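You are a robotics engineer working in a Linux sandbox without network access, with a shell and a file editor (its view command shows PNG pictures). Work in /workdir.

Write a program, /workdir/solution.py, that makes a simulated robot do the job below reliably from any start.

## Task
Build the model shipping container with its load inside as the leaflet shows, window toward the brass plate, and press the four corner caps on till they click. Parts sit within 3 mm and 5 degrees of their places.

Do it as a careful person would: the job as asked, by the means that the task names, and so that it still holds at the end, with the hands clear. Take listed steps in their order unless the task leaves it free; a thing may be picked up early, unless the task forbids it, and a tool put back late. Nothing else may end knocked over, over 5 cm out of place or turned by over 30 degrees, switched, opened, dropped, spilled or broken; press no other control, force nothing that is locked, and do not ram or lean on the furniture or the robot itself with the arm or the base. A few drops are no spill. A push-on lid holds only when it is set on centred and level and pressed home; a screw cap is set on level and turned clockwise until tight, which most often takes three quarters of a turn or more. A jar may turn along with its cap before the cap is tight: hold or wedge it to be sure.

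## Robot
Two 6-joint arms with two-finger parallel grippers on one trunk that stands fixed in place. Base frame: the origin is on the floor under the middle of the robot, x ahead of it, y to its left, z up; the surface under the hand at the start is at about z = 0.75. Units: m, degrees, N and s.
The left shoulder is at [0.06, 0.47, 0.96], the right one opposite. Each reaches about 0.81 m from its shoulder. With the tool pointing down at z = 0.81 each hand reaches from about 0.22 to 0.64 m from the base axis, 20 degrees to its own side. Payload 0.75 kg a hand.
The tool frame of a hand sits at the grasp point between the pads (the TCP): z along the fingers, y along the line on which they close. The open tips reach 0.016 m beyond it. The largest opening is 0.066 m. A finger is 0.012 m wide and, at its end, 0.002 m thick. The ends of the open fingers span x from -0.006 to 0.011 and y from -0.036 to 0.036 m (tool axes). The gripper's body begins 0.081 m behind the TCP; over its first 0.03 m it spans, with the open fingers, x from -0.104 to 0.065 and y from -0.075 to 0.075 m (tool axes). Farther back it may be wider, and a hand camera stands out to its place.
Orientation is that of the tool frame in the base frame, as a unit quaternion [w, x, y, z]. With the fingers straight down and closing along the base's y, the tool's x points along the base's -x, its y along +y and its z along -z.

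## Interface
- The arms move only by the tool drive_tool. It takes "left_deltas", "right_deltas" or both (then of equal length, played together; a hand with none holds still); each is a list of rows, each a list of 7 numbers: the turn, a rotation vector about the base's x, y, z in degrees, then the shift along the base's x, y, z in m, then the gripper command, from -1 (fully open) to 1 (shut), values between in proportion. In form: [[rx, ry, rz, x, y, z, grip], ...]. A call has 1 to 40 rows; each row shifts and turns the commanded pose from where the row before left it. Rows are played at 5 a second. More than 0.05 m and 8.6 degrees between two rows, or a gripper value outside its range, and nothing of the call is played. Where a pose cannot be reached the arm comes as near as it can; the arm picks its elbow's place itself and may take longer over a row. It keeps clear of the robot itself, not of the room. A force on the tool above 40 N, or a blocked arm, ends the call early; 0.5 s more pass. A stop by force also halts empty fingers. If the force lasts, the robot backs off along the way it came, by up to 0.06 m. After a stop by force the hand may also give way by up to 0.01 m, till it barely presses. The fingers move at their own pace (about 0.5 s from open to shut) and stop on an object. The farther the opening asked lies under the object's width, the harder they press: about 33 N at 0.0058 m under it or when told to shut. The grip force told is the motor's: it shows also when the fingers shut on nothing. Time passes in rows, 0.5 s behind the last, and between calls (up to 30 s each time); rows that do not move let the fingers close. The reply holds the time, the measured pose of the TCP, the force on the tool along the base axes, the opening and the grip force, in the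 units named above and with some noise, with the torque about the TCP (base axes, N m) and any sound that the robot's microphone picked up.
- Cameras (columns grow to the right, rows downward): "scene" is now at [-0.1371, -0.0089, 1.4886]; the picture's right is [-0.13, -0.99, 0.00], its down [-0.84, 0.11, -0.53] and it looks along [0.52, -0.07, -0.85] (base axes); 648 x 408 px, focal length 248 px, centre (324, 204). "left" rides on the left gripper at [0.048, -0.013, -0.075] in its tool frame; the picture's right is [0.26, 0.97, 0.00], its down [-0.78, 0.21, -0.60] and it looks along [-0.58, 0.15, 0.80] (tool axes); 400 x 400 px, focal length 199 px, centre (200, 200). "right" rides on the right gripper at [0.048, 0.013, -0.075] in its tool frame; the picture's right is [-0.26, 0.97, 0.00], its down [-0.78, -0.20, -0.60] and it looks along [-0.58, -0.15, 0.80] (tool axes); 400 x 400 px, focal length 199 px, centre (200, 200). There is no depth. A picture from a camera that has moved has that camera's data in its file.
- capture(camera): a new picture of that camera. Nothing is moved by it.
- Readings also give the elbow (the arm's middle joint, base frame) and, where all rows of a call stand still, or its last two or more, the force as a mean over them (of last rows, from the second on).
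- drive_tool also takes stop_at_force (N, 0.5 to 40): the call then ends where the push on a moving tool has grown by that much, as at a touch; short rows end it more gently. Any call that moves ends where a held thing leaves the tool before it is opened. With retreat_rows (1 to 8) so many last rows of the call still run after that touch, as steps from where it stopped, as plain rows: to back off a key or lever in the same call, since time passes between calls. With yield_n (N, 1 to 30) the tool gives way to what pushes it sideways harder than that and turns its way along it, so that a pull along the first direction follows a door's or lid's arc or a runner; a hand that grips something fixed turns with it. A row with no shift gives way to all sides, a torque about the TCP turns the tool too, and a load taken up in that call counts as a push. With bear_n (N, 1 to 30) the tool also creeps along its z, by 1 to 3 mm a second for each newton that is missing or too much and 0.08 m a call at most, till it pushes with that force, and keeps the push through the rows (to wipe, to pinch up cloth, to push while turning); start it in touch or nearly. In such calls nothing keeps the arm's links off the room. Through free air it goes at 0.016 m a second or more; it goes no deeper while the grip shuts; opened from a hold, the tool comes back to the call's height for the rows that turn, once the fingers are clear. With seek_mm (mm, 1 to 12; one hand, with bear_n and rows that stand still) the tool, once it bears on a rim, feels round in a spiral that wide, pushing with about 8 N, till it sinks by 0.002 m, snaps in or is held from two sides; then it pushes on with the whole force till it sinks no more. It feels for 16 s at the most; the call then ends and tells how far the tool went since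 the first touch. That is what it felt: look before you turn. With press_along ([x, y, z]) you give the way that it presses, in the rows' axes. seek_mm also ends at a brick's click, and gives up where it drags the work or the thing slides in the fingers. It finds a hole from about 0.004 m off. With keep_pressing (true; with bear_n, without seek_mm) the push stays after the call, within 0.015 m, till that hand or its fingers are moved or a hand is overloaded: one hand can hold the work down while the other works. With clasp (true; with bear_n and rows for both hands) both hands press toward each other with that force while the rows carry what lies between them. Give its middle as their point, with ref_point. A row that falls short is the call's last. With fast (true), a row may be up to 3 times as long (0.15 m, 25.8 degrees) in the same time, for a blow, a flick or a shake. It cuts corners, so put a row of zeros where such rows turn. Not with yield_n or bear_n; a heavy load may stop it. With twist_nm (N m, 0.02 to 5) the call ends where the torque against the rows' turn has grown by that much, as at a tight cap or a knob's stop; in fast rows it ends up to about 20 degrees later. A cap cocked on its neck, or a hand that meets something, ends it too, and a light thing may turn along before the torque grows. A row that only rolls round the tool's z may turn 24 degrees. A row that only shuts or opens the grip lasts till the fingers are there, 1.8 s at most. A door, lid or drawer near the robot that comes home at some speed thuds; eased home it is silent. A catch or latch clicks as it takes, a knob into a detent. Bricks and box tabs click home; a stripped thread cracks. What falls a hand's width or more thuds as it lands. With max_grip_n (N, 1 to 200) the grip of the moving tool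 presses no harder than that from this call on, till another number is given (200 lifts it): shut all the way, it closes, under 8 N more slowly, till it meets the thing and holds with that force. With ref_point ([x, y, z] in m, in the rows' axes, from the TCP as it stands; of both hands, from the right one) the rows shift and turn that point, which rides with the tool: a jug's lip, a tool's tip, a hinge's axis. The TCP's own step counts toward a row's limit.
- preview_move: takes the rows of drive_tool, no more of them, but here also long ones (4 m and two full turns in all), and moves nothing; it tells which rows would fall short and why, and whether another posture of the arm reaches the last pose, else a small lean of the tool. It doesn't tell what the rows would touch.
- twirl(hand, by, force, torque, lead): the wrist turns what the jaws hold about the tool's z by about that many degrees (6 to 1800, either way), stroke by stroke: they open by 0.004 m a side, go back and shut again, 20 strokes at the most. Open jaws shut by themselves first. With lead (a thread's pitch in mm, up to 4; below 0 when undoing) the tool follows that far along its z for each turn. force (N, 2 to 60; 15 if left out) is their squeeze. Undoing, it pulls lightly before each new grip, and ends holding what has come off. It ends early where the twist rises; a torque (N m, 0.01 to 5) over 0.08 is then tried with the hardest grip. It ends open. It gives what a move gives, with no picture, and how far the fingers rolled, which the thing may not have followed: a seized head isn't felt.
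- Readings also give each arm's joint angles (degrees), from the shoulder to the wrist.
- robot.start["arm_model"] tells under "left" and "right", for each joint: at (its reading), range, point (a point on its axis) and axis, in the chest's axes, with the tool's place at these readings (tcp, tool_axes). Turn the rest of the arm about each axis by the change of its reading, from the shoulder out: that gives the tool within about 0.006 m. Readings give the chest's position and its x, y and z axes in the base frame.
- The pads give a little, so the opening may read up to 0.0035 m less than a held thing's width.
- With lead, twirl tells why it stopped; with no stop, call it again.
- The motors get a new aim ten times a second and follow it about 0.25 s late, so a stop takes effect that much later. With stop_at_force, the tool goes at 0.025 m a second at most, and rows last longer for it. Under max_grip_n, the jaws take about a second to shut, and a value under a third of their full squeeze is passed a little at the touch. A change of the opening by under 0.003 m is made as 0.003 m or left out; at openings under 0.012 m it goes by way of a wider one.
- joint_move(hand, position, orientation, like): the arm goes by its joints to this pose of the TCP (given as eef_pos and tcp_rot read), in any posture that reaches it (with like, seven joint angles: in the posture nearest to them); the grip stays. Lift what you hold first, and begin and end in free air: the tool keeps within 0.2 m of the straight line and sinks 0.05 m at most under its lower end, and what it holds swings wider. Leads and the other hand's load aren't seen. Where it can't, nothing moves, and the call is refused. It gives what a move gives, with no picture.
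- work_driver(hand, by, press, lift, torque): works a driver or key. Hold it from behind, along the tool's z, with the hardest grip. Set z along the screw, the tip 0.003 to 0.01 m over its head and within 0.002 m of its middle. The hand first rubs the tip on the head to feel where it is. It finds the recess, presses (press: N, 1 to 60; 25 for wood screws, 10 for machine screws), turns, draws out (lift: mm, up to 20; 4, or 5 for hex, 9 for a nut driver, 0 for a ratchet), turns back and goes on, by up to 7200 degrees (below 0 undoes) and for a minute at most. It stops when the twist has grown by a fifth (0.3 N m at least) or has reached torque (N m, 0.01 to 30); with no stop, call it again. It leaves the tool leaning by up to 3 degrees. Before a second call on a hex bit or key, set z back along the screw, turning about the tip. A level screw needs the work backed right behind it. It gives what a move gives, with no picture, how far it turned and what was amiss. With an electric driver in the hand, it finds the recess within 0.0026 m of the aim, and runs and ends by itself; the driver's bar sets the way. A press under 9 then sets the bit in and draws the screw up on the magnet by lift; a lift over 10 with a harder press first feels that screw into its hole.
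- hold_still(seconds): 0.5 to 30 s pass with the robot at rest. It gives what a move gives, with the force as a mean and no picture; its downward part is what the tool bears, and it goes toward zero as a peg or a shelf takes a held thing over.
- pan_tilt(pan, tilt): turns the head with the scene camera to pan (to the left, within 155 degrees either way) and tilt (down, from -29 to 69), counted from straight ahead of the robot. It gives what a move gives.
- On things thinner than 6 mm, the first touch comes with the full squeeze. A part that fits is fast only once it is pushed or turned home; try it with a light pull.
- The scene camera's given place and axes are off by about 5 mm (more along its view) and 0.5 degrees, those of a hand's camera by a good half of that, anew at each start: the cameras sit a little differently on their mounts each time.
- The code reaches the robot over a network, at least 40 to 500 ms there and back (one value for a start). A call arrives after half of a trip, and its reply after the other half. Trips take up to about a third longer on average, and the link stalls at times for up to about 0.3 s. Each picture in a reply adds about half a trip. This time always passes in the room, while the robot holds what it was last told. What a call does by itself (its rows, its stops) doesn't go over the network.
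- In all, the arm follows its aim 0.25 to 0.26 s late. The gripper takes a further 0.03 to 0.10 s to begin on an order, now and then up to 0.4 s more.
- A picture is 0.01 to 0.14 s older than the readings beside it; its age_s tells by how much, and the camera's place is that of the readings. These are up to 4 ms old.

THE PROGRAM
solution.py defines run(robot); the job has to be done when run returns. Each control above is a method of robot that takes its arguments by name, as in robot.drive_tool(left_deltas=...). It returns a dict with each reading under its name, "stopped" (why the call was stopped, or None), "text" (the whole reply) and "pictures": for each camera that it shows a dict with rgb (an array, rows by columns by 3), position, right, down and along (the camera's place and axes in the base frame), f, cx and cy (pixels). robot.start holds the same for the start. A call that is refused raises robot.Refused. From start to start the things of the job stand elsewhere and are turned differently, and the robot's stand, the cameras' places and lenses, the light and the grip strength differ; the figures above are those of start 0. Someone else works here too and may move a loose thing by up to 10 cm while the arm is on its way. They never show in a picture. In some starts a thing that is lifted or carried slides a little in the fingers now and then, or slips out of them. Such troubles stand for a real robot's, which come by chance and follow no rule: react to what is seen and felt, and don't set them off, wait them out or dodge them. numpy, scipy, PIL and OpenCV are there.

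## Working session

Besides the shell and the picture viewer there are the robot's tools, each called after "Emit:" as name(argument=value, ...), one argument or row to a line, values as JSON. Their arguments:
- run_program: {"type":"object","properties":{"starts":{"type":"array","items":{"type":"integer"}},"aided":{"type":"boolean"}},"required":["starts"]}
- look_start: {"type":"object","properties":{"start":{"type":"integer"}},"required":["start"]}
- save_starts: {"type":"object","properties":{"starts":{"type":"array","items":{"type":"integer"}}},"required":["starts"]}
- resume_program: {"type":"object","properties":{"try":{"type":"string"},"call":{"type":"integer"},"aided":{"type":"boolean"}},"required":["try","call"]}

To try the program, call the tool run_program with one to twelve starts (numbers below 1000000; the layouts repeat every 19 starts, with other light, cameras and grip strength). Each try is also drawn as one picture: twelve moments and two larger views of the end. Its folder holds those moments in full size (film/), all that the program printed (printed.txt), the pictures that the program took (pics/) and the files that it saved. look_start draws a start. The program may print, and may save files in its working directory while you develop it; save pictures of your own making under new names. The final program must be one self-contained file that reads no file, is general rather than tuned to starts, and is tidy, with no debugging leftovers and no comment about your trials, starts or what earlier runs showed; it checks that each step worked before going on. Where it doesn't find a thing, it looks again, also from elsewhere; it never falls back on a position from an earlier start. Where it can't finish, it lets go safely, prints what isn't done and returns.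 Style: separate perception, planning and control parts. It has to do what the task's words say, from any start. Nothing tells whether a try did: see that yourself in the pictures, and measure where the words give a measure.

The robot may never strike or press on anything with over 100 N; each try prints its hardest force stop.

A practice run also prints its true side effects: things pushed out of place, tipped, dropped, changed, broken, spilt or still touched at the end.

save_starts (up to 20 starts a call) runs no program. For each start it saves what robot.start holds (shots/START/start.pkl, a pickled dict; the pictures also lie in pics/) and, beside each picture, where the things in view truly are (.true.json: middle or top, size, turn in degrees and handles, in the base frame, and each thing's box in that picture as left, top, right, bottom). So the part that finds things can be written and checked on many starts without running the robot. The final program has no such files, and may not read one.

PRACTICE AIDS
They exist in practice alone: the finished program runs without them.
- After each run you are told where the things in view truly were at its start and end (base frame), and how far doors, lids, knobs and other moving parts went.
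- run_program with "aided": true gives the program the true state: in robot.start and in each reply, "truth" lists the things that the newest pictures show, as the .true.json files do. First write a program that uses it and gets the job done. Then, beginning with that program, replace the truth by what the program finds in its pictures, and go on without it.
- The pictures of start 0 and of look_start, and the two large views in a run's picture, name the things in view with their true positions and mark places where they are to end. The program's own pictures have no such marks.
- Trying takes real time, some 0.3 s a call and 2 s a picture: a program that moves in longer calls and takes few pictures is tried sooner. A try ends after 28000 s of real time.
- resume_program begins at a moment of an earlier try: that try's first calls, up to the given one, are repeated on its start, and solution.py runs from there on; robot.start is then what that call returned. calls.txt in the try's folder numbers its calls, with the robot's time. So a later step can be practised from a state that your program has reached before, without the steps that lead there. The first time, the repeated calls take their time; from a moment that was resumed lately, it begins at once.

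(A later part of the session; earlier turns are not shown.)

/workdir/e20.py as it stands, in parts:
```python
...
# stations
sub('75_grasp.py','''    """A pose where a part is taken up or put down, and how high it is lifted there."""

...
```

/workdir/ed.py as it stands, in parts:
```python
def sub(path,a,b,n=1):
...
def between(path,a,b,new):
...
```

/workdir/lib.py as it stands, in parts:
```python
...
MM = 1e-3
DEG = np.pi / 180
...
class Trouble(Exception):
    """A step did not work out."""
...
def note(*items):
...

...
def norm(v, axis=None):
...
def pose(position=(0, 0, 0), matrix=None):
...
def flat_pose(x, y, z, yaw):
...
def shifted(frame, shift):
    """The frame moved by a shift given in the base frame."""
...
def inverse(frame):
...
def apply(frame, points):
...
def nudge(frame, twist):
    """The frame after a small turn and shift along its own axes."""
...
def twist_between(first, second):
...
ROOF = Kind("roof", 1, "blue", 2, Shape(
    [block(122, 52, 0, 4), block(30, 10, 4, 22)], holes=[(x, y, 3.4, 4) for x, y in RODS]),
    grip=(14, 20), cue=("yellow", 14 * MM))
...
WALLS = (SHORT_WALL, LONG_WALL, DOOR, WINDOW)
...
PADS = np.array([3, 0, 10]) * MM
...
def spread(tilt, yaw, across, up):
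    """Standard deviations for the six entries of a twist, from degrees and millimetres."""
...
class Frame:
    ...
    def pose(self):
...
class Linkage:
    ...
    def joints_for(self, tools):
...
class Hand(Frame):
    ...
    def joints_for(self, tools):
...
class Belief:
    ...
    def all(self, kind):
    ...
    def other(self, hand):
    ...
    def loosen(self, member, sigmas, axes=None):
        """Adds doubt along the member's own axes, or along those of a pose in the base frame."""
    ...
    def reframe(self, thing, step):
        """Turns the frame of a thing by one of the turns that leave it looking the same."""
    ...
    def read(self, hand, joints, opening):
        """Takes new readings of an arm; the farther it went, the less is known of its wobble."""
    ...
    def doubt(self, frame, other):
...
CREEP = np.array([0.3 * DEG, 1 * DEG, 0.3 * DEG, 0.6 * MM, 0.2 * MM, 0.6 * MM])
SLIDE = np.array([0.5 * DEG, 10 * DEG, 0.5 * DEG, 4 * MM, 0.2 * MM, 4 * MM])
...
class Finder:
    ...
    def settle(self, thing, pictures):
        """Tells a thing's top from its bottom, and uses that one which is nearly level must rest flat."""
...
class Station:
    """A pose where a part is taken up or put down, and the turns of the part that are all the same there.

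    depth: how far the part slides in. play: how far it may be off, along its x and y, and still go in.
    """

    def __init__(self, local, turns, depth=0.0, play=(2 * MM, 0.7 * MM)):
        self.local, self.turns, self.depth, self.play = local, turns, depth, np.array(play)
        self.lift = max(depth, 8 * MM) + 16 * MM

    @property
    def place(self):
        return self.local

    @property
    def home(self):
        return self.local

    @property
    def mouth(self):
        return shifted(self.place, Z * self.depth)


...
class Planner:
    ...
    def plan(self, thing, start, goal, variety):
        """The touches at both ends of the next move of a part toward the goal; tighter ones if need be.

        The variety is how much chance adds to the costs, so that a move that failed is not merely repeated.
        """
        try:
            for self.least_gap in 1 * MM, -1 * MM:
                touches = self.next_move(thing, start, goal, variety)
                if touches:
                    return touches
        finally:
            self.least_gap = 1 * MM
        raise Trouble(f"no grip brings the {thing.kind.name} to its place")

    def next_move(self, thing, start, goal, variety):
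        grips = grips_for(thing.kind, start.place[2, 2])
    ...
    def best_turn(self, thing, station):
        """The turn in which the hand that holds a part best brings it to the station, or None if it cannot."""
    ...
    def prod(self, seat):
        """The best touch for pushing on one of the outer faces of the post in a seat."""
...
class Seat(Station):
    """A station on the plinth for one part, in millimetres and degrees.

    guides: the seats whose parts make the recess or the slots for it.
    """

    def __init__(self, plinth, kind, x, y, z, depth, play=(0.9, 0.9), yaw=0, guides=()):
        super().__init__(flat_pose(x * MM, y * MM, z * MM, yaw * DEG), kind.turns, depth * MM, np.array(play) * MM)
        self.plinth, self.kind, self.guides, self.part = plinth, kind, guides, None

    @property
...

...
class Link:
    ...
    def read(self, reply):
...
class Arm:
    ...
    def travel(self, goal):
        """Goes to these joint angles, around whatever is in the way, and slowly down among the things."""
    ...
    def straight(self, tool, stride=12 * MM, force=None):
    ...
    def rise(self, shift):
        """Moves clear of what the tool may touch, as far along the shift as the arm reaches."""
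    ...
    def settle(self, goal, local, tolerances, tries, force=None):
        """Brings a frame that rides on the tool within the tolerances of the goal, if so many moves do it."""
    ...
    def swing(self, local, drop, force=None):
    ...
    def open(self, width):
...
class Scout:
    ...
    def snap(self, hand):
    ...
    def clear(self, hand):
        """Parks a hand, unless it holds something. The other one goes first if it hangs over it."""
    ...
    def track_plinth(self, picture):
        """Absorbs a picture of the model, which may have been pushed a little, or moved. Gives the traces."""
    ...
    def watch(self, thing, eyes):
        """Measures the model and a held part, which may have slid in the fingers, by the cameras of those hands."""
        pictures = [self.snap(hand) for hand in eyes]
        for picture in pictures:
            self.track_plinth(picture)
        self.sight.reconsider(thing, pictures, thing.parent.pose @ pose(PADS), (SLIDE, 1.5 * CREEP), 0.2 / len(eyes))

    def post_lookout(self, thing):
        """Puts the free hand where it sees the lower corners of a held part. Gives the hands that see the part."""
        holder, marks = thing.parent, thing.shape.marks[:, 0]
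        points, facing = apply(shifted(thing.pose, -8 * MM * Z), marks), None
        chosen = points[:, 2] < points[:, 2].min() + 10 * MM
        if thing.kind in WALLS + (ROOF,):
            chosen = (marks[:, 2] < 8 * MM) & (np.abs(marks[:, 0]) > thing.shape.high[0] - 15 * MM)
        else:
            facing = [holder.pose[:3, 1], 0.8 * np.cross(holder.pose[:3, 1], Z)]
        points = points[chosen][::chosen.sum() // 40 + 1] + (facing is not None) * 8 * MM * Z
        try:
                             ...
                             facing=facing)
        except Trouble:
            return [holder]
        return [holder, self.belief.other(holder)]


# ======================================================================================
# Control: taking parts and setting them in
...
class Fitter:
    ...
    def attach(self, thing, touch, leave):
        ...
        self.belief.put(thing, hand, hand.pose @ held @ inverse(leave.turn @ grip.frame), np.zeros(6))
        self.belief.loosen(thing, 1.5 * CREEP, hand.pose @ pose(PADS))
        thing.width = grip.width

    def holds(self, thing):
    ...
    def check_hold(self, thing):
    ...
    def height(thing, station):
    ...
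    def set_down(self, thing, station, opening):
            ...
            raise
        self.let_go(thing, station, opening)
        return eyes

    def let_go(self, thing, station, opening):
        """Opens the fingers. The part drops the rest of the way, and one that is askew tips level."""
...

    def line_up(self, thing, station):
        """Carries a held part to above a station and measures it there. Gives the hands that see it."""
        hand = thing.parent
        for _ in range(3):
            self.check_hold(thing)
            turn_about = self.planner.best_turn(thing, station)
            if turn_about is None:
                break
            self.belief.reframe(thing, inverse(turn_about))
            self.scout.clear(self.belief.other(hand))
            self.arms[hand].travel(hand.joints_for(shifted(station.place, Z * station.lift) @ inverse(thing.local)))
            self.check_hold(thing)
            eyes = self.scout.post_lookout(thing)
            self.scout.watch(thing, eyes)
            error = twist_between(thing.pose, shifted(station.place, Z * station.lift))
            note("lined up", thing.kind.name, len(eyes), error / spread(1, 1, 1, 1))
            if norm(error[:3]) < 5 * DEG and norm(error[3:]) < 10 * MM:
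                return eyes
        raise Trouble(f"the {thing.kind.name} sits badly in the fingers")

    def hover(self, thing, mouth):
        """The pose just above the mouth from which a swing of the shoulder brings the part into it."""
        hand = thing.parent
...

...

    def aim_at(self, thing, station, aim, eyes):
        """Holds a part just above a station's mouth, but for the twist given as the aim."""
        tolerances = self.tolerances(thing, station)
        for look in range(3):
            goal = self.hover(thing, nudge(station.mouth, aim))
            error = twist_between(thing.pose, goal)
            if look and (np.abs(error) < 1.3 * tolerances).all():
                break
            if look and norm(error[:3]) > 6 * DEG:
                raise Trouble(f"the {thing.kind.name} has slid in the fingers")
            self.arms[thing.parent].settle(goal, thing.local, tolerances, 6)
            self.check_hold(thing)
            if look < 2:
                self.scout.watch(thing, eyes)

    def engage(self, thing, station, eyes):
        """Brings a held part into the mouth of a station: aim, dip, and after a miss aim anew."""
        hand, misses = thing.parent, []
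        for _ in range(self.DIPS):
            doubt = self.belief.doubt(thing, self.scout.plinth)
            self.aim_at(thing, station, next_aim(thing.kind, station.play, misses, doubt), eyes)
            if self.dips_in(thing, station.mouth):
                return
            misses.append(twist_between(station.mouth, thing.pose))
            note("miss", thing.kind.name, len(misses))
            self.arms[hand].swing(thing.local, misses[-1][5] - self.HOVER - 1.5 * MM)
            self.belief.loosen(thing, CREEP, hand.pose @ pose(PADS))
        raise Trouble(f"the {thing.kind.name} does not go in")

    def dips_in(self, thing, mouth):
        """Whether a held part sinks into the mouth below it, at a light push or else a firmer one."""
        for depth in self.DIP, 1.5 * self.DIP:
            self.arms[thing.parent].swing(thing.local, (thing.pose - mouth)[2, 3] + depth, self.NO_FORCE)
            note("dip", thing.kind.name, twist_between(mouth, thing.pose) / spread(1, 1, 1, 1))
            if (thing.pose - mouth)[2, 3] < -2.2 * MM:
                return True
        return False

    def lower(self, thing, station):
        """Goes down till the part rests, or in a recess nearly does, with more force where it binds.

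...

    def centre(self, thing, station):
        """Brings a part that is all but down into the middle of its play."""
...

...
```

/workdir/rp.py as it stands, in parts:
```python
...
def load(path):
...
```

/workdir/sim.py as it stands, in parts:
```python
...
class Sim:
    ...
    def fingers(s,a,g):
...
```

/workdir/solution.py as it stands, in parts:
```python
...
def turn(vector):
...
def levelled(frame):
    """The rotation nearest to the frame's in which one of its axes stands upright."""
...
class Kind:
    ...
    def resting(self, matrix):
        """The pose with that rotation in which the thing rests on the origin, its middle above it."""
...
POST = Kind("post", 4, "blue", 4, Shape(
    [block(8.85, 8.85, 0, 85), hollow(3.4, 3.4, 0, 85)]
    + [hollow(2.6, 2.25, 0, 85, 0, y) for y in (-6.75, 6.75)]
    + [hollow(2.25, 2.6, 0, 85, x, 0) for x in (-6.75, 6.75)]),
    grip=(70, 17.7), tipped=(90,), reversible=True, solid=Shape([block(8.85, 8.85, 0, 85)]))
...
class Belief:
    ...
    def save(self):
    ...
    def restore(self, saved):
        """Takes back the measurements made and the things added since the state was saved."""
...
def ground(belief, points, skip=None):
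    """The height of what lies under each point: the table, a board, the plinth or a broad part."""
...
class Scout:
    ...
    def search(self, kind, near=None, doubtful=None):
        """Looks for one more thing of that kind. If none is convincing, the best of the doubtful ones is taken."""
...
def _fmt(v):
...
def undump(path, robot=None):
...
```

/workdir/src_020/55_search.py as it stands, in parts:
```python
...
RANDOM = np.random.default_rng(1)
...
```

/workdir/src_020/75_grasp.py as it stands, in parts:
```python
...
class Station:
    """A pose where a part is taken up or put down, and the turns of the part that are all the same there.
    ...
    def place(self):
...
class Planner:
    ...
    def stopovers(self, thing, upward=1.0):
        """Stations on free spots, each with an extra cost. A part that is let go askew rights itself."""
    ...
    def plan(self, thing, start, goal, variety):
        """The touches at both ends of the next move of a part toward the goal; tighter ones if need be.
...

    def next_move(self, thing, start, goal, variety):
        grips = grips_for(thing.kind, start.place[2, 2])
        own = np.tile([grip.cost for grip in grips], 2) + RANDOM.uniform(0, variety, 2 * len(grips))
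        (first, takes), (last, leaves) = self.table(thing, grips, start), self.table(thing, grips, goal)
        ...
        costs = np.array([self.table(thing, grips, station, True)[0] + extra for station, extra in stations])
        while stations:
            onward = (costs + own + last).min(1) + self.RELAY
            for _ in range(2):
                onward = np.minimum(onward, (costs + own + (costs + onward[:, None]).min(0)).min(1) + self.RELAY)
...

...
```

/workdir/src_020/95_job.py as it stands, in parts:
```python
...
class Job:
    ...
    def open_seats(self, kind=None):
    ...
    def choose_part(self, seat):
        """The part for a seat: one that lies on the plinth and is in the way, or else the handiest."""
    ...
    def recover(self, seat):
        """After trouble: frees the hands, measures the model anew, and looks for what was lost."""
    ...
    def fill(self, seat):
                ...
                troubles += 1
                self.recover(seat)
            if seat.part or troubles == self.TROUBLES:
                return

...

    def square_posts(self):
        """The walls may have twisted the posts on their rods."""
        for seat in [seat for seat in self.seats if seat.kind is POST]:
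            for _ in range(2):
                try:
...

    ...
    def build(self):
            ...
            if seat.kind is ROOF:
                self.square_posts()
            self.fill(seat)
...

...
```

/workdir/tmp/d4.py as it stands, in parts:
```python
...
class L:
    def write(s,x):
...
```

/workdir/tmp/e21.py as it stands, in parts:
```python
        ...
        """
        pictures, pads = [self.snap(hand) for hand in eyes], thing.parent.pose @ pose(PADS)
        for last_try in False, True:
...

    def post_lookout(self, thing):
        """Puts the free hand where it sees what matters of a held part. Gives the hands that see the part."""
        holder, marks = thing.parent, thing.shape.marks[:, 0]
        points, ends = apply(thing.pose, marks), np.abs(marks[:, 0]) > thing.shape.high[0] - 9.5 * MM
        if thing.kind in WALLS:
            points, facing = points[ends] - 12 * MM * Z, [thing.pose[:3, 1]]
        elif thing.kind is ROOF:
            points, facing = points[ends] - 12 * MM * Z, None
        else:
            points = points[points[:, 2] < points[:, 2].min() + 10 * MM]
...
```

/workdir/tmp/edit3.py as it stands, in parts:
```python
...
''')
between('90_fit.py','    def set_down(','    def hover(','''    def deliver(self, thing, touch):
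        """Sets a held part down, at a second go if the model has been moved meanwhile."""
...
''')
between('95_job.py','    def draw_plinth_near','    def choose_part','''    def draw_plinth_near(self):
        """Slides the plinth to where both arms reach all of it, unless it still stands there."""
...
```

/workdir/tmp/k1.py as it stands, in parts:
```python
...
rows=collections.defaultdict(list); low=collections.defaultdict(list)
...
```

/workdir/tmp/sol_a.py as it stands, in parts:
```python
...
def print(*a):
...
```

```bash
cd /workdir && python3 - <<'EOF'
s=open('tmp/e21.py').read()
i=s.index("        pictures, pads = [self.snap(hand)"); j=s.index("    def post_lookout")
s=s[:i]+'''        pictures = [self.snap(hand) for hand in eyes]
        refit = functools.partial(self.sight.reconsider, thing, pictures, thing.parent.pose @ pose(PADS),
                                  (SLIDE, 1.5 * CREEP), 0.2 / len(eyes))
        for picture in pictures:
            try:
                self.track_plinth(picture)
            except Moved:
                refit()
                self.track_plinth(picture)
        refit()

'''+s[j:]
s=s.replace('''thing.shape.high[0] - 9.5 * MM
        if thing.kind in WALLS:
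            points, facing = points[ends] - 12 * MM * Z, [thing.pose[:3, 1]]
        elif thing.kind is ROOF:
            points, facing = points[ends] - 12 * MM * Z, None
''','''thing.shape.high[0] - 15 * MM
        if thing.kind in WALLS + (ROOF,):
            points, facing = points[ends] - 12 * MM * Z, [thing.pose[:3, 1]] if thing.kind in WALLS else None
''')
s+=r'''
# ---- next_aim
between('78_slide.py','def next_aim(','class Slider',
"""def next_aim(kind, play, misses, doubt):
    \"\"\"The twist from a station's mouth that is likeliest to fit, given the misses and the filter's doubt.

    A miss is the twist at which a part met the mouth, and for each of its ends whether that was seen to go in.
    \"\"\"
    if not misses:
        return np.zeros(6)
    half, (tried, entered) = kind.shape.high[:2] * bool(kind.folds), map(np.array, zip(*misses))
    sigmas = (0.45, 0.6, 0.45) if kind in WALLS else (0.25, 0.6, 0.6)
    guesses = RANDOM.standard_t(3, (1500, 6)) * np.r_[0, 0, sigmas] [[0, 1, 2, 3, 4, 0]]

""")
'''
s=s[:s.index('# ---- next_aim')]
open('tmp/e21.py','w').write(s)
EOF
python3 tmp/e21.py && sed -n 1,62p src/55_search.py
```

```text
# ======================================================================================
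# Perception: searching pictures for the pose of a thing
# ======================================================================================

RANDOM = np.random.default_rng(1)


def judge(picture, kind, poses, blur, count):
    """For each pose, sums of evidence and of weight: edges, colour inside, colour just outside."""
    marks, outline_only = kind.sketches[count]
    points, tangents, first, second = np.float32(marks).transpose(1, 0, 2)
    views = np.float32(inverse(picture.pose) @ poses)
    turns, shifts = views[:, :3, :3].transpose(1, 0, 2).reshape(-1, 3), views[:, :3, 3].T[..., None]
    eyes = -np.einsum("nij,ni->nj", views[:, :3, :3], views[:, :3, 3])
    width, height = picture.size

    def land(local):
        x, y, z = (turns @ np.float32(local).T).reshape(3, len(poses), -1) + shifts
        near = 1 / np.maximum(z, 0.01)
        x, y = x * near, y * near
        column = (x * picture.focal + float(picture.centre[0] + 0.5)).clip(0, width - 1).astype(np.int32)
        row = (y * picture.focal + float(picture.centre[1] + 0.5)).clip(0, height - 1).astype(np.int32)
        index = row * int(width) + column
        return x, y, near, index, picture.free.take(index) * (z > 0.02)

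    fronts = [eyes @ normals.T > (points * normals).sum(1) for normals in (first, second)]
    outline = fronts[0] ^ fronts[1]
    x, y, near, index, free = land(points)
    dx, dy, dz = (turns @ tangents.T).reshape(3, len(poses), -1)
    dx, dy = dx - x * dz, dy - y * dz
    length = np.sqrt(dx * dx + dy * dy) + 1e-6
    weight = (outline | (fronts[0] & ~outline_only)) * free * near
    field = picture.ridges(blur).reshape(-1, 2).take(index, 0).astype(np.float32)
    sums = [(weight * (field[..., 0] * (dx * dx - dy * dy) + 2 * field[..., 1] * dx * dy) / length).sum(1) / count,
            (weight * length).sum(1) / count]
    colour = picture.colour(kind.colour)
    for local, chosen in ((kind.filling, 1), (points[::2] + 3 * MM * (first + second)[::2], outline[:, ::2])):
        _, _, near, index, free = land(local)
        weight = chosen * free * near / len(local)
        sums += [(weight * colour.take(index)).sum(1), weight.sum(1)]
    return np.array(sums)


def merit(pictures, kind, poses, blur, count=60):
    """How well each pose of a thing explains the pictures."""
    sums, middles = np.zeros((6, len(poses))), poses[:, :3] @ np.r_[kind.shape.middle, 1]
    for picture in pictures:
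        shown = np.flatnonzero(picture.covers(middles, kind.shape.radius))
        for first in range(0, len(shown), 1500):
            chosen = shown[first:first + 1500]
            sums[:, chosen] += judge(picture, kind, poses[chosen], blur, count)
    edges, inside, outside = sums[::2] / 100 / (sums[1::2] + [[0.4], [0.6], [0.2]])
    return edges + 0.5 * inside - (0 if kind is PALLET else 0.35) * outside


def nudged(start, twists):
    steps = np.tile(np.eye(4), (len(twists), 1, 1))
    steps[:, :3, :3], steps[:, :3, 3] = Rotation.from_rotvec(twists[:, :3]).as_matrix(), twists[:, 3:]
    return start @ steps
```

```bash
cd /workdir && cat >> tmp/k1.py <<'EOF'
print()
for k in 'pallet','post','cap','door','bin':
    r=[x for x in rows[k] if x[0].startswith('020')]
    print(k,len(r),'second',sum(x[5] for x in r),'miss',sum(x[6] for x in r))
    for x in r:
        if x[6] and k!='bin': print('  ',x[0],x[1],x[2],'settle',x[3][2:],'dip',x[4][2:],'unseen'*x[7])
EOF
python3 tmp/k1.py | sed -n '/^$/,$p' | sed 's/  */ /g'
```

```text
pallet 40 second 22 miss 4
 020_start33 c194 5 settle [ 0.116 0.304 -0.014 0.333] dip [ 0.21 -0.35 0.02 -1.72] 
 020_start37 c87 4 settle [-0.258 -0.169 0.21 0.679] dip [-0.09 -1.02 0.12 0.05] 
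 020_start38 c177 5 settle [-0.16 -0.52 -0.15 1.2 ] dip [-0.15 -1.24 -0.81 -0.9 ] unseen
 020_start38 c183 1 settle [ 0.157 0.146 0.235 -0.016] dip [ 0.18 0.17 0.45 -1.57] 
post 54 second 11 miss 6
 020_start35 c423 5 settle [-0.24 0.03 0.89 0.13] dip [-0.31 0.43 1.84 0.09] unseen
 020_start37 c333 3 settle [-0.166 0.388 -0.157 -0.222] dip [-0.03 0.91 0.11 0.07] 
 020_start37 c354 5 settle [ 0.11 -0.57 0.32 0.82] dip [ 0.01 -0.32 0.72 0.71] unseen
 020_start37 c370 3 settle [ 0.049 -0.372 -0.196 0.404] dip [-0.14 -1. 0.29 1.16] 
 020_start37 c381 5 settle [0.19 0.63 0.45 0.34] dip [-0.09 -0.95 0.14 1.65] 
 020_start37 c406 5 settle [ 0.38 -0.62 0.18 -0.01] dip [ 0.4 0.09 -0.71 1.42] unseen
cap 31 second 2 miss 0
door 13 second 4 miss 2
 020_start34 c533 1 settle [-0.131 -0.318 0.253 -0.154] dip [-0.13 0.34 1.1 0.05] unseen
 020_start48 c627 5 settle [-0.124 0.348 0.625 0.493] dip [-0.07 0.87 1.21 0.98] unseen
bin 25 second 3 miss 1
```

```bash
cd /workdir && cat > tmp/e22.py <<'EOF'
import sys; sys.path.insert(0,'/workdir')
from ed import *
between('78_slide.py','def next_aim(','class Slider',
'''def next_aim(kind, play, misses, doubt):
    """The twist from a station's mouth that is likeliest to fit, given the misses and the filter's doubt.

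    A miss is the twist at which the part met the mouth, and for each of its two ends whether that went in.
    """
    if not misses:
        return np.zeros(6)
    half, (tried, entered) = kind.shape.high[:2] * bool(kind.folds), map(np.array, zip(*misses))
    yaw = (0.45 if kind in WALLS else 0.25) * MM / max(half[0], 25 * MM)
    guesses = RANDOM.standard_t(3, (1500, 6)) * (0, 0, yaw, 0.6 * MM, 0.6 * MM, 0)
    guesses[:, 3:5] += RANDOM.multivariate_normal((0, 0), doubt[3:5, 3:5], len(guesses), check_valid="ignore")

    def fits(aims):
        gaps = aims[:, None] - guesses
        return (np.abs([gaps[..., 3:5] + end * gaps[..., 2:3] * half[::-1] for end in (-1, 1)]) < play).all(-1)

    odds = np.prod(1 - 0.85 * fits(tried).all(0), 0) * np.prod(1 - 0.7 * (entered.T[..., None] & ~fits(tried)), (0, 1))
    aims = guesses[:300] * (1, 1, 0.6, 1, 1, 1)
    return aims[(fits(aims).all(0) @ odds).argmax()]


''')
sub('90_fit.py','''        except Trouble:
            arm.rise(Z * (station.lift - self.height(thing, station)))
            raise
''','''        except Trouble:
            self.may_have_slid(thing, SLIDE)
            arm.rise(Z * (station.lift - self.height(thing, station)))
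            arm.rise(Z * self.headroom(thing))
            raise
''')
sub('90_fit.py','''        self.belief.loosen(thing, 1.5 * CREEP, hand.pose @ pose(PADS))
        thing.width = grip.width
''','''        self.may_have_slid(thing, 1.5 * CREEP)
        thing.width = grip.width

    def may_have_slid(self, thing, sigmas):
        self.belief.loosen(thing, sigmas, thing.parent.pose @ pose(PADS))

    def headroom(self, thing):
        """How much lower than it is thought to a corner of a held part may hang."""
        tilt = np.sqrt(np.diag(self.belief.doubt(thing, thing.parent))[:2].max())
        return min(2.5 * tilt * thing.shape.radius, 45 * MM)
''')
between('90_fit.py','    def line_up(self','    def hover(self',
'''    def line_up(self, thing, station):
        """Carries a held part to above a station and measures it there. Gives the hands that see it."""
        hand, arm = thing.parent, self.arms[thing.parent]
        for _ in range(4):
            self.check_hold(thing)
            turn_about, headroom = self.planner.best_turn(thing, station), self.headroom(thing)
            if turn_about is None:
                break
            self.belief.reframe(thing, inverse(turn_about))
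            self.scout.clear(self.belief.other(hand))
            above = arm.farthest(shifted(station.place, Z * station.lift) @ inverse(thing.local), Z * headroom)
            arm.travel(hand.joints_for(above))
            self.check_hold(thing)
            eyes, goal = self.scout.post_lookout(thing), above @ thing.local
            self.scout.watch(thing, eyes)
            error = twist_between(thing.pose, goal)
            note("lined up", thing.kind.name, len(eyes), error / spread(1, 1, 1, 1), headroom / MM)
            if norm(error[:3]) < 5 * DEG and norm(error[3:]) < 10 * MM and headroom < 20 * MM:
                return eyes
        raise Trouble(f"the {thing.kind.name} sits badly in the fingers")

''')
between('90_fit.py','    def aim_at(self','    def centre(self',
'''    def aim_at(self, thing, station, aim, eyes):
        """Holds a part just above a station's mouth, but for the twist given as the aim. Gives what came of that."""
        tolerances = self.tolerances(thing, station)
        for look in range(3):
            goal = self.hover(thing, nudge(station.mouth, aim))
            error = twist_between(thing.pose, goal)
            if look and (np.abs(error) < 1.5 * tolerances).all():
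                break
            if look and norm(error[:3]) > 6 * DEG:
                raise Trouble(f"the {thing.kind.name} has slid in the fingers")
            self.arms[thing.parent].settle(goal, thing.local, tolerances, 12)
            self.check_hold(thing)
            if look < 2:
                self.scout.watch(thing, eyes)
        if self.height(thing, station) > station.depth + self.HOVER + 3.5 * MM:
            raise Trouble(f"the {thing.kind.name} is caught on something")
        return aim + twist_between(goal, thing.pose)

    def engage(self, thing, station, eyes):
        """Brings a held part into the mouth of a station: aim, dip, and after a miss aim anew."""
        misses = []
        for _ in range(self.DIPS):
            doubt = self.belief.doubt(thing, self.scout.plinth)
            aim = self.aim_at(thing, station, next_aim(thing.kind, station.play, misses, doubt), eyes)
            entered = self.dip(thing, station, eyes)
            if entered.all():
                return
            misses.append((aim, entered))
            note("miss", thing.kind.name, len(misses), aim / spread(1, 1, 1, 1), entered)
            self.arms[thing.parent].swing(thing.local, self.ends(thing, station).min() - self.HOVER - 1.5 * MM)
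            self.may_have_slid(thing, CREEP)
            self.may_have_pushed(thing, station)
        raise Trouble(f"the {thing.kind.name} does not go in")

    @staticmethod
    def ends(thing, station):
        """How high above a station's mouth the two ends of a part's underside are."""
        return apply(thing.pose, np.outer((-1, 1), X) * thing.shape.high)[:, 2] - station.mouth[2, 3]

    def dip(self, thing, station, eyes):
        """Sinks a held part into the mouth below it, at a light push or a firmer one. Gives which ends went in.

        A wall sinks even with one end on top of a post, as it tips in the fingers. Only a look tells.
        """
        arm = self.arms[thing.parent]
        for depth in self.DIP, 1.5 * self.DIP:
            arm.swing(thing.local, self.ends(thing, station).mean() + depth, self.NO_FORCE)
            note("dip", thing.kind.name, twist_between(station.mouth, thing.pose) / spread(1, 1, 1, 1))
            sunk = self.ends(thing, station).mean() < -2.2 * MM
            if sunk:
                break
        if not sunk or thing.kind not in WALLS:
            return np.full(2, sunk)
        arm.straight(shifted(station.mouth, -Z * 8 * MM) @ inverse(thing.local), 3 * MM, self.NO_FORCE)
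        note("deeper", twist_between(station.mouth, thing.pose) / spread(1, 1, 1, 1))
        self.may_have_slid(thing, SLIDE / 3)
        self.scout.watch(thing, eyes)
        note("ends", self.ends(thing, station) / MM)
        return self.ends(thing, station) < -2.5 * MM

    def may_have_pushed(self, thing, station):
        """A wall shifts and twists its posts on their rods."""
        for guide in station.guides if thing.kind in WALLS else []:
            self.belief.loosen(guide.part, spread(0, 2, 0.4, 0))

    def lower(self, thing, station):
        """Goes down till the part rests, or in a recess nearly does, with more force where it binds.

        One that sticks when it is well in may yet fall home once it is let go.
        """
        arm, force, floor = self.arms[thing.parent], 0, 0.8 * MM if station.depth else -1.5 * MM
        while force <= 12 and self.height(thing, station) > floor + 1.3 * MM:
            before = self.height(thing, station)
            goal = before - 35 * MM if before > 40 * MM else floor
            arm.straight(shifted(station.home, Z * goal) @ inverse(thing.local), 6 * MM, -Z * force)
            note("lower", thing.kind.name, force, twist_between(station.home, thing.pose) / spread(1, 1, 1, 1))
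            self.check_hold(thing)
            if not station.depth:
                return
            if norm((thing.pose - station.home)[:2, 3]) > 4 * MM:
                raise Trouble(f"the {thing.kind.name} is pushed off its way")
            if self.height(thing, station) > goal + (5 * MM if goal > floor else 0):
                force += 4
        if self.height(thing, station) > max(3 * MM, station.depth / 2):
            raise Trouble(f"the {thing.kind.name} is stuck")

''')
sub('90_fit.py','''        self.let_go(thing, station, opening)
        return eyes
''','''        finally:
            self.may_have_pushed(thing, station)
        self.let_go(thing, station, opening)
        return eyes
''')
sub('75_grasp.py','''    depth: how far the part slides in. play: how far it may be off, along its x and y, and still go in.
    """

    def __init__(self, local, turns, depth=0.0, play=(2 * MM, 0.7 * MM)):
        self.local, self.turns, self.depth, self.play = local, turns, depth, np.array(play)
''','''    depth: how far the part slides in. play: how far it may be off, along its x and y, and still go in.
    guides: the seats whose parts make the recess or the slots for it.
    """

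    def __init__(self, local, turns, depth=0.0, play=(2 * MM, 0.7 * MM), guides=()):
        self.local, self.turns, self.depth, self.play, self.guides = local, turns, depth, np.array(play), guides
''')
sub('78_slide.py','''    """A station on the plinth for one part, in millimetres and degrees.

    guides: the seats whose parts make the recess or the slots for it.
    """
''','''    """A station on the plinth for one part, in millimetres and degrees."""
''')
sub('78_slide.py','''        super().__init__(flat_pose(x * MM, y * MM, z * MM, yaw * DEG), kind.turns, depth * MM, np.array(play) * MM)
        self.plinth, self.kind, self.guides, self.part = plinth, kind, guides, None
''','''        place = flat_pose(x * MM, y * MM, z * MM, yaw * DEG)
        super().__init__(place, kind.turns, depth * MM, np.array(play) * MM, guides)
        self.plinth, self.kind, self.part = plinth, kind, None
''')
EOF
python3 tmp/e22.py && ./build.sh dev && python3 lint.py lib.py
```

```text
unused ['run']
unknown attrs ['Refused', 'T', 'append', 'astype', 'clip', 'copy', 'get', 'items', 'max', 'mean', 'min', 'pop', 'setdefault', 'sum', 'tolist']
```

```bash
cd /workdir && cat > tmp/e23.py <<'EOF'
import sys; sys.path.insert(0,'/workdir')
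from ed import *
sub('90_fit.py','''            self.arms[thing.parent].swing(thing.local, self.ends(thing, station).min() - self.HOVER - 1.5 * MM)
''','''            self.arms[thing.parent].rise(Z * (self.HOVER + 1.5 * MM - self.ends(thing, station).min()))
''')
sub('75_grasp.py','''        while stations:
            onward = (costs + own + last).min(1) + self.RELAY
''','''        righted = [start.place[2, 2] <= 0.7 < station.place[2, 2] for station, _ in stations]
        while stations:
            onward = np.minimum((costs + own + last).min(1), np.where(righted, self.RELAY, np.inf)) + self.RELAY
''')
sub('75_grasp.py','''    def next_move(self, thing, start, goal, variety):
''','''    def next_move(self, thing, start, goal, variety):
        """The cheapest way, direct or by up to three stopovers. From upright, a part always gets to its place."""
''')
sub('95_job.py','''                self.recover(seat)
            if seat.part or''','''                self.recover(seat)
                self.square_posts(seat.guides)
            if seat.part or''')
sub('95_job.py','''    def square_posts(self):
        """The walls may have twisted the posts on their rods."""
        for seat in [seat for seat in self.seats if seat.kind is POST]:
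''','''    def square_posts(self, seats):
        """The walls may have twisted the posts in these seats on their rods."""
        for seat in [seat for seat in seats if seat.kind is POST]:
''')
sub('95_job.py','self.square_posts()','self.square_posts(self.seats)')
EOF
python3 tmp/e23.py && ./build.sh dev && cat > tmp/k2.py <<'EOF'
import sys; sys.path.insert(0,'/workdir')
from rp import *
m=load('/workdir/solution.py'); m.note=lambda *a: print(*[m._fmt(x) for x in a])
job,*_=m.undump('/workdir/runs/020_start35/snap/0771.pkl')
seat=job.open_seats()[0]; thing=job.choose_part(seat)
for i in range(3):
    t0=time.time()
    take,leave=job.planner.plan(thing,m.Station(thing.pose,thing.kind.turns,0),seat,0)
    print(take.hand.name,thing.pose[:3,2].round(2),'->',leave.station.place[:3,2].round(2),leave.station is seat,time.time()-t0)
    if leave.station is seat: break
    p=leave.station.place
    thing.local=m.shifted(thing.kind.resting(m.levelled(p)),np.r_[p[:2,3],m.ground(job.belief,p[None,:3,3],thing)[0]])
EOF
sed -i '2a import time' tmp/k2.py; python3 tmp/k2.py
```

```text
plan by a stopover 22.046 inf [[ 0.5  -0.87  0.  ] [ 0.39 -0.28  0.77]]
right [ 0. -0. -1.] -> [ 0.5  -0.87  0.  ] False 6.218966960906982
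plan direct 4.709
right [ 0.5  -0.87  0.  ] -> [0. 0. 1.] True 1.5681869983673096
```

```bash
cd /workdir && cat > tmp/k3.py <<'EOF'
"""regression of watch on the dumps, and the dip look with a perturbed pivot"""
import sys,re,glob; sys.path.insert(0,'/workdir')
from rp import *
m=load('/workdir/solution.py'); part=int(sys.argv[1])
logs=[]
m.note=lambda *a: logs.append(a)
def corners(th): return m.apply(th.pose,np.array([[s*th.shape.high[0],0,0] for s in(-1,1)]))
for f in sorted(glob.glob('/workdir/tmp/w/*.pkl'))[part::2]:
    job,thing,eyes=m.undump(f); B=job.belief; S=job.scout
    S.snap=lambda h: S.sight.picture(job.link.lenses[h.name],h)
    before=thing.local; out=''
    try: S.watch(thing,eyes)
    except m.Trouble as t: print(f[-11:-4],thing.kind.name[:5],t); continue
    r=[l for l in logs if l[0]=='reconsider'][-1]
    pads=m.pose(m.PADS); ref=corners(thing); tw=m.twist_between(m.inverse(before)@pads,m.inverse(thing.local)@pads)
    eye=m.apply(m.inverse(thing.pose),eyes[-1].camera.pose[:3,3]); 
    out+='%s %-5s face %.2f  %.2f %.2f | %.2f %.2f  piv %5.1f x %5.1f z %5.1f ||'%(f[-11:-4],thing.kind.name[:5],abs(eye[1])/np.linalg.norm(eye),*r[3],*r[4],np.degrees(tw[1]),tw[3]*1e3,tw[5]*1e3)
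    saved=B.save()
    for a in (-4.3,0,4.3):
        B.restore(saved); job.fitter.may_have_slid(thing,m.SLIDE/3)
        thing.local=pads@m.turn(m.Y*np.radians(a))@m.inverse(pads)@thing.local
        try: S.watch(thing,eyes)
        except m.Trouble as t: out+=' MOVED'; continue
        e=(corners(thing)-ref)*1e3
        out+=' dz %5.1f %5.1f dx %4.1f%s'%(*e[:,2],np.linalg.norm(e.mean(0)[:2]),' !!' if np.abs(e[:,2]).max()>2 else '   ')
    print(out,flush=True)
EOF
(timeout 560 python3 tmp/k3.py 0 > tmp/k3a.txt & timeout 560 python3 tmp/k3.py 1 > tmp/k3b.txt; wait); cat tmp/k3a.txt tmp/k3b.txt | sort > tmp/k3.txt; wc -l tmp/k3.txt; python3 - <<'EOF'
import re
for l in open('/workdir/tmp/k3.txt'):
    m=re.search(r'piv +(\S+) x +(\S+) z +(\S+)',l)
    if not m or '!!' in l or 'MOVED' in l or abs(float(m[1]))>1.5 or abs(float(m[2]))>2.5 or abs(float(m[3]))>2.5: print(re.sub(' +',' ',l.rstrip()))
EOF
```

```text
147 tmp/k3.txt
35_0473 short face 0.47 1.59 0.81 | 1.50 0.81 piv 0.0 x -0.0 z -0.0 || dz 2.1 -1.0 dx 3.7 !! dz 1.3 -1.4 dx 3.4 dz 0.6 -1.7 dx 3.0
35_0553 windo face 0.89 1.64 0.70 | 1.80 0.92 piv -0.0 x 0.1 z 2.9 || dz 0.0 0.0 dx 0.1 dz -0.0 0.0 dx 0.1 dz -0.0 0.0 dx 0.1
35_0577 door face 0.45 1.73 0.88 | 1.64 0.88 piv 1.7 x 1.1 z -1.4 || dz -0.9 0.3 dx 1.7 dz 1.6 0.1 dx 0.3 dz 0.2 -1.0 dx 0.0
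36_0570 windo face 0.16 1.82 0.86 | 1.70 0.85 piv -0.1 x 0.9 z -0.5 || dz 0.5 -2.1 dx 1.3 !! dz 0.3 -0.3 dx 1.0 dz -0.1 0.1 dx 1.0
37_0608 long face 0.00 1.53 0.69 | 1.52 0.79 piv 0.0 x 0.0 z 0.0 || dz -5.6 8.7 dx 4.9 !! dz -18.9 20.2 dx 13.4 !! dz -18.7 20.1 dx 12.8 !!
37_0613 long face 0.38 1.47 0.73 | 1.68 0.97 piv -3.6 x 4.8 z 11.5 || dz -0.0 -0.0 dx 0.2 dz -0.1 0.0 dx 0.2 dz -0.0 0.0 dx 0.2
37_0618 long face 0.48 1.66 0.88 | 1.71 0.88 piv 0.3 x 2.6 z 0.8 || dz 0.0 0.1 dx 0.3 dz -0.0 0.2 dx 0.4 dz 0.0 0.2 dx 0.4
38_0562 door face 0.60 1.65 0.86 | 1.57 0.87 piv -0.1 x 0.0 z 0.3 || dz 1.3 0.1 dx 1.1 dz -0.2 -0.2 dx 0.2 dz -0.9 -2.2 dx 1.0 !!
38_0570 door face 0.60 1.62 0.84 | 1.58 0.89 piv -0.0 x 0.0 z 0.1 || dz 1.7 0.4 dx 1.2 dz -0.5 -0.5 dx 0.2 dz -0.9 -2.1 dx 1.1 !!
40_0574 door face 0.57 1.45 0.75 | 1.34 0.76 piv -0.5 x -0.1 z 0.3 || dz -0.8 1.0 dx 1.2 dz 2.1 -0.4 dx 0.9 !! dz 1.8 -0.2 dx 0.5
40_0582 door face 0.56 1.35 0.65 | 1.29 0.76 piv -0.3 x -0.0 z 0.2 || dz -0.8 0.7 dx 1.3 dz 2.1 -0.3 dx 0.7 !! dz 1.0 0.2 dx 0.9
40_0590 door face 0.57 1.35 0.66 | 1.35 0.76 piv -3.2 x 1.5 z 0.6 || dz 0.0 -0.5 dx 0.7 dz 2.6 0.2 dx 0.4 !! dz 2.6 0.3 dx 0.4 !!
47_0566 windo face 0.32 1.80 0.80 | 1.72 0.88 piv 0.1 x -0.2 z -0.1 || dz 0.6 -2.8 dx 3.7 !! dz 0.4 -0.6 dx 0.8 dz 0.6 -0.6 dx 0.8
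47_0583 windo the model has been moved
47_0589 windo face 0.60 0.66 0.39 | 0.63 0.59 piv -0.0 x -0.0 z 0.0 || dz 5.9 -8.6 dx 4.9 !! dz 12.4 30.0 dx 7.9 !! dz 20.4 28.5 dx 5.5 !!
47_0594 windo face 0.62 1.06 0.56 | 1.13 0.66 piv 4.7 x -4.6 z 12.1 || dz 25.9 -2.4 dx 5.8 !! dz 26.4 -1.6 dx 5.6 !! dz 24.6 -1.8 dx 5.4 !!
47_0599 windo face 0.59 1.23 0.62 | 1.30 0.88 piv 18.5 x -3.6 z 13.6 || dz 0.9 -0.7 dx 1.8 dz 0.7 -0.6 dx 1.8 dz 0.5 -0.5 dx 1.8
47_0607 windo face 0.59 1.21 0.63 | 1.16 0.73 piv -0.2 x -0.0 z -0.0 || dz 36.3 -16.1 dx 2.0 !! dz 6.2 -2.3 dx 1.8 !! dz 4.5 -1.6 dx 1.4 !!
47_0616 windo face 0.59 1.11 0.54 | 1.41 0.87 piv 8.7 x -1.8 z 11.4 || dz 0.9 -0.6 dx 0.1 dz 0.7 -0.5 dx 0.1 dz 0.1 -0.2 dx 0.3
47_0621 windo face 0.57 1.19 0.60 | 1.36 0.92 piv 11.4 x -3.2 z 4.1 || dz 0.5 -0.4 dx 0.2 dz 0.2 -0.2 dx 0.2 dz -0.1 -0.1 dx 0.3
47_0626 windo face 0.60 1.67 0.80 | 1.63 0.87 piv 0.3 x -0.6 z 0.5 || dz 2.2 -0.8 dx 1.8 !! dz 2.1 -0.7 dx 1.8 !! dz 1.6 -0.5 dx 1.9
47_0634 windo face 0.59 1.73 0.85 | 1.67 0.89 piv 0.1 x -0.3 z 0.3 || dz 3.3 -1.0 dx 0.9 !! dz 2.3 -0.5 dx 1.2 !! dz 2.2 -0.5 dx 1.3 !!
47_0638 windo face 0.59 1.72 0.84 | 1.64 0.92 piv 0.1 x -0.3 z 0.1 || dz 2.8 -0.6 dx 0.6 !! dz 2.3 -0.5 dx 0.7 !! dz 1.5 -0.2 dx 0.9
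48_0580 windo face 0.30 1.71 0.88 | 1.70 0.95 piv -2.1 x -1.2 z -0.9 || dz 0.1 -0.3 dx 0.6 dz 0.0 0.1 dx 0.2 dz 0.1 0.0 dx 0.7
51_0531 short face 0.47 1.74 0.95 | 1.50 0.95 piv 0.0 x -0.0 z 0.4 || dz 7.4 6.3 dx 1.3 !! dz 0.1 0.2 dx 0.1 dz 0.1 0.2 dx 0.1
51_0640 windo the model has been moved
51_0646 windo face 0.19 0.79 0.53 | 0.75 0.71 piv -0.0 x 0.0 z -0.0 || dz 14.0 -18.3 dx 11.1 !! dz 13.7 -42.3 dx 31.5 !! dz 10.6 -45.3 dx 29.6 !!
51_0651 windo face 0.20 1.05 0.58 | 1.05 0.67 piv -0.2 x -0.0 z -0.4 || dz 1.3 -3.0 dx 1.9 !! dz -19.3 7.4 dx 14.6 !! dz -1.8 -0.4 dx 0.8
51_0656 windo face 0.19 1.20 0.66 | 1.12 0.65 piv 0.7 x 0.0 z -0.2 || dz 3.6 -3.6 dx 3.7 !! dz 0.7 -1.0 dx 0.8 dz -1.0 0.4 dx 0.6
51_0664 windo face 0.18 1.26 0.67 | 1.13 0.64 piv 0.8 x 0.0 z -0.5 || dz 1.4 -2.1 dx 1.5 !! dz 1.5 0.0 dx 1.0 dz -0.8 2.8 dx 1.8 !!
```

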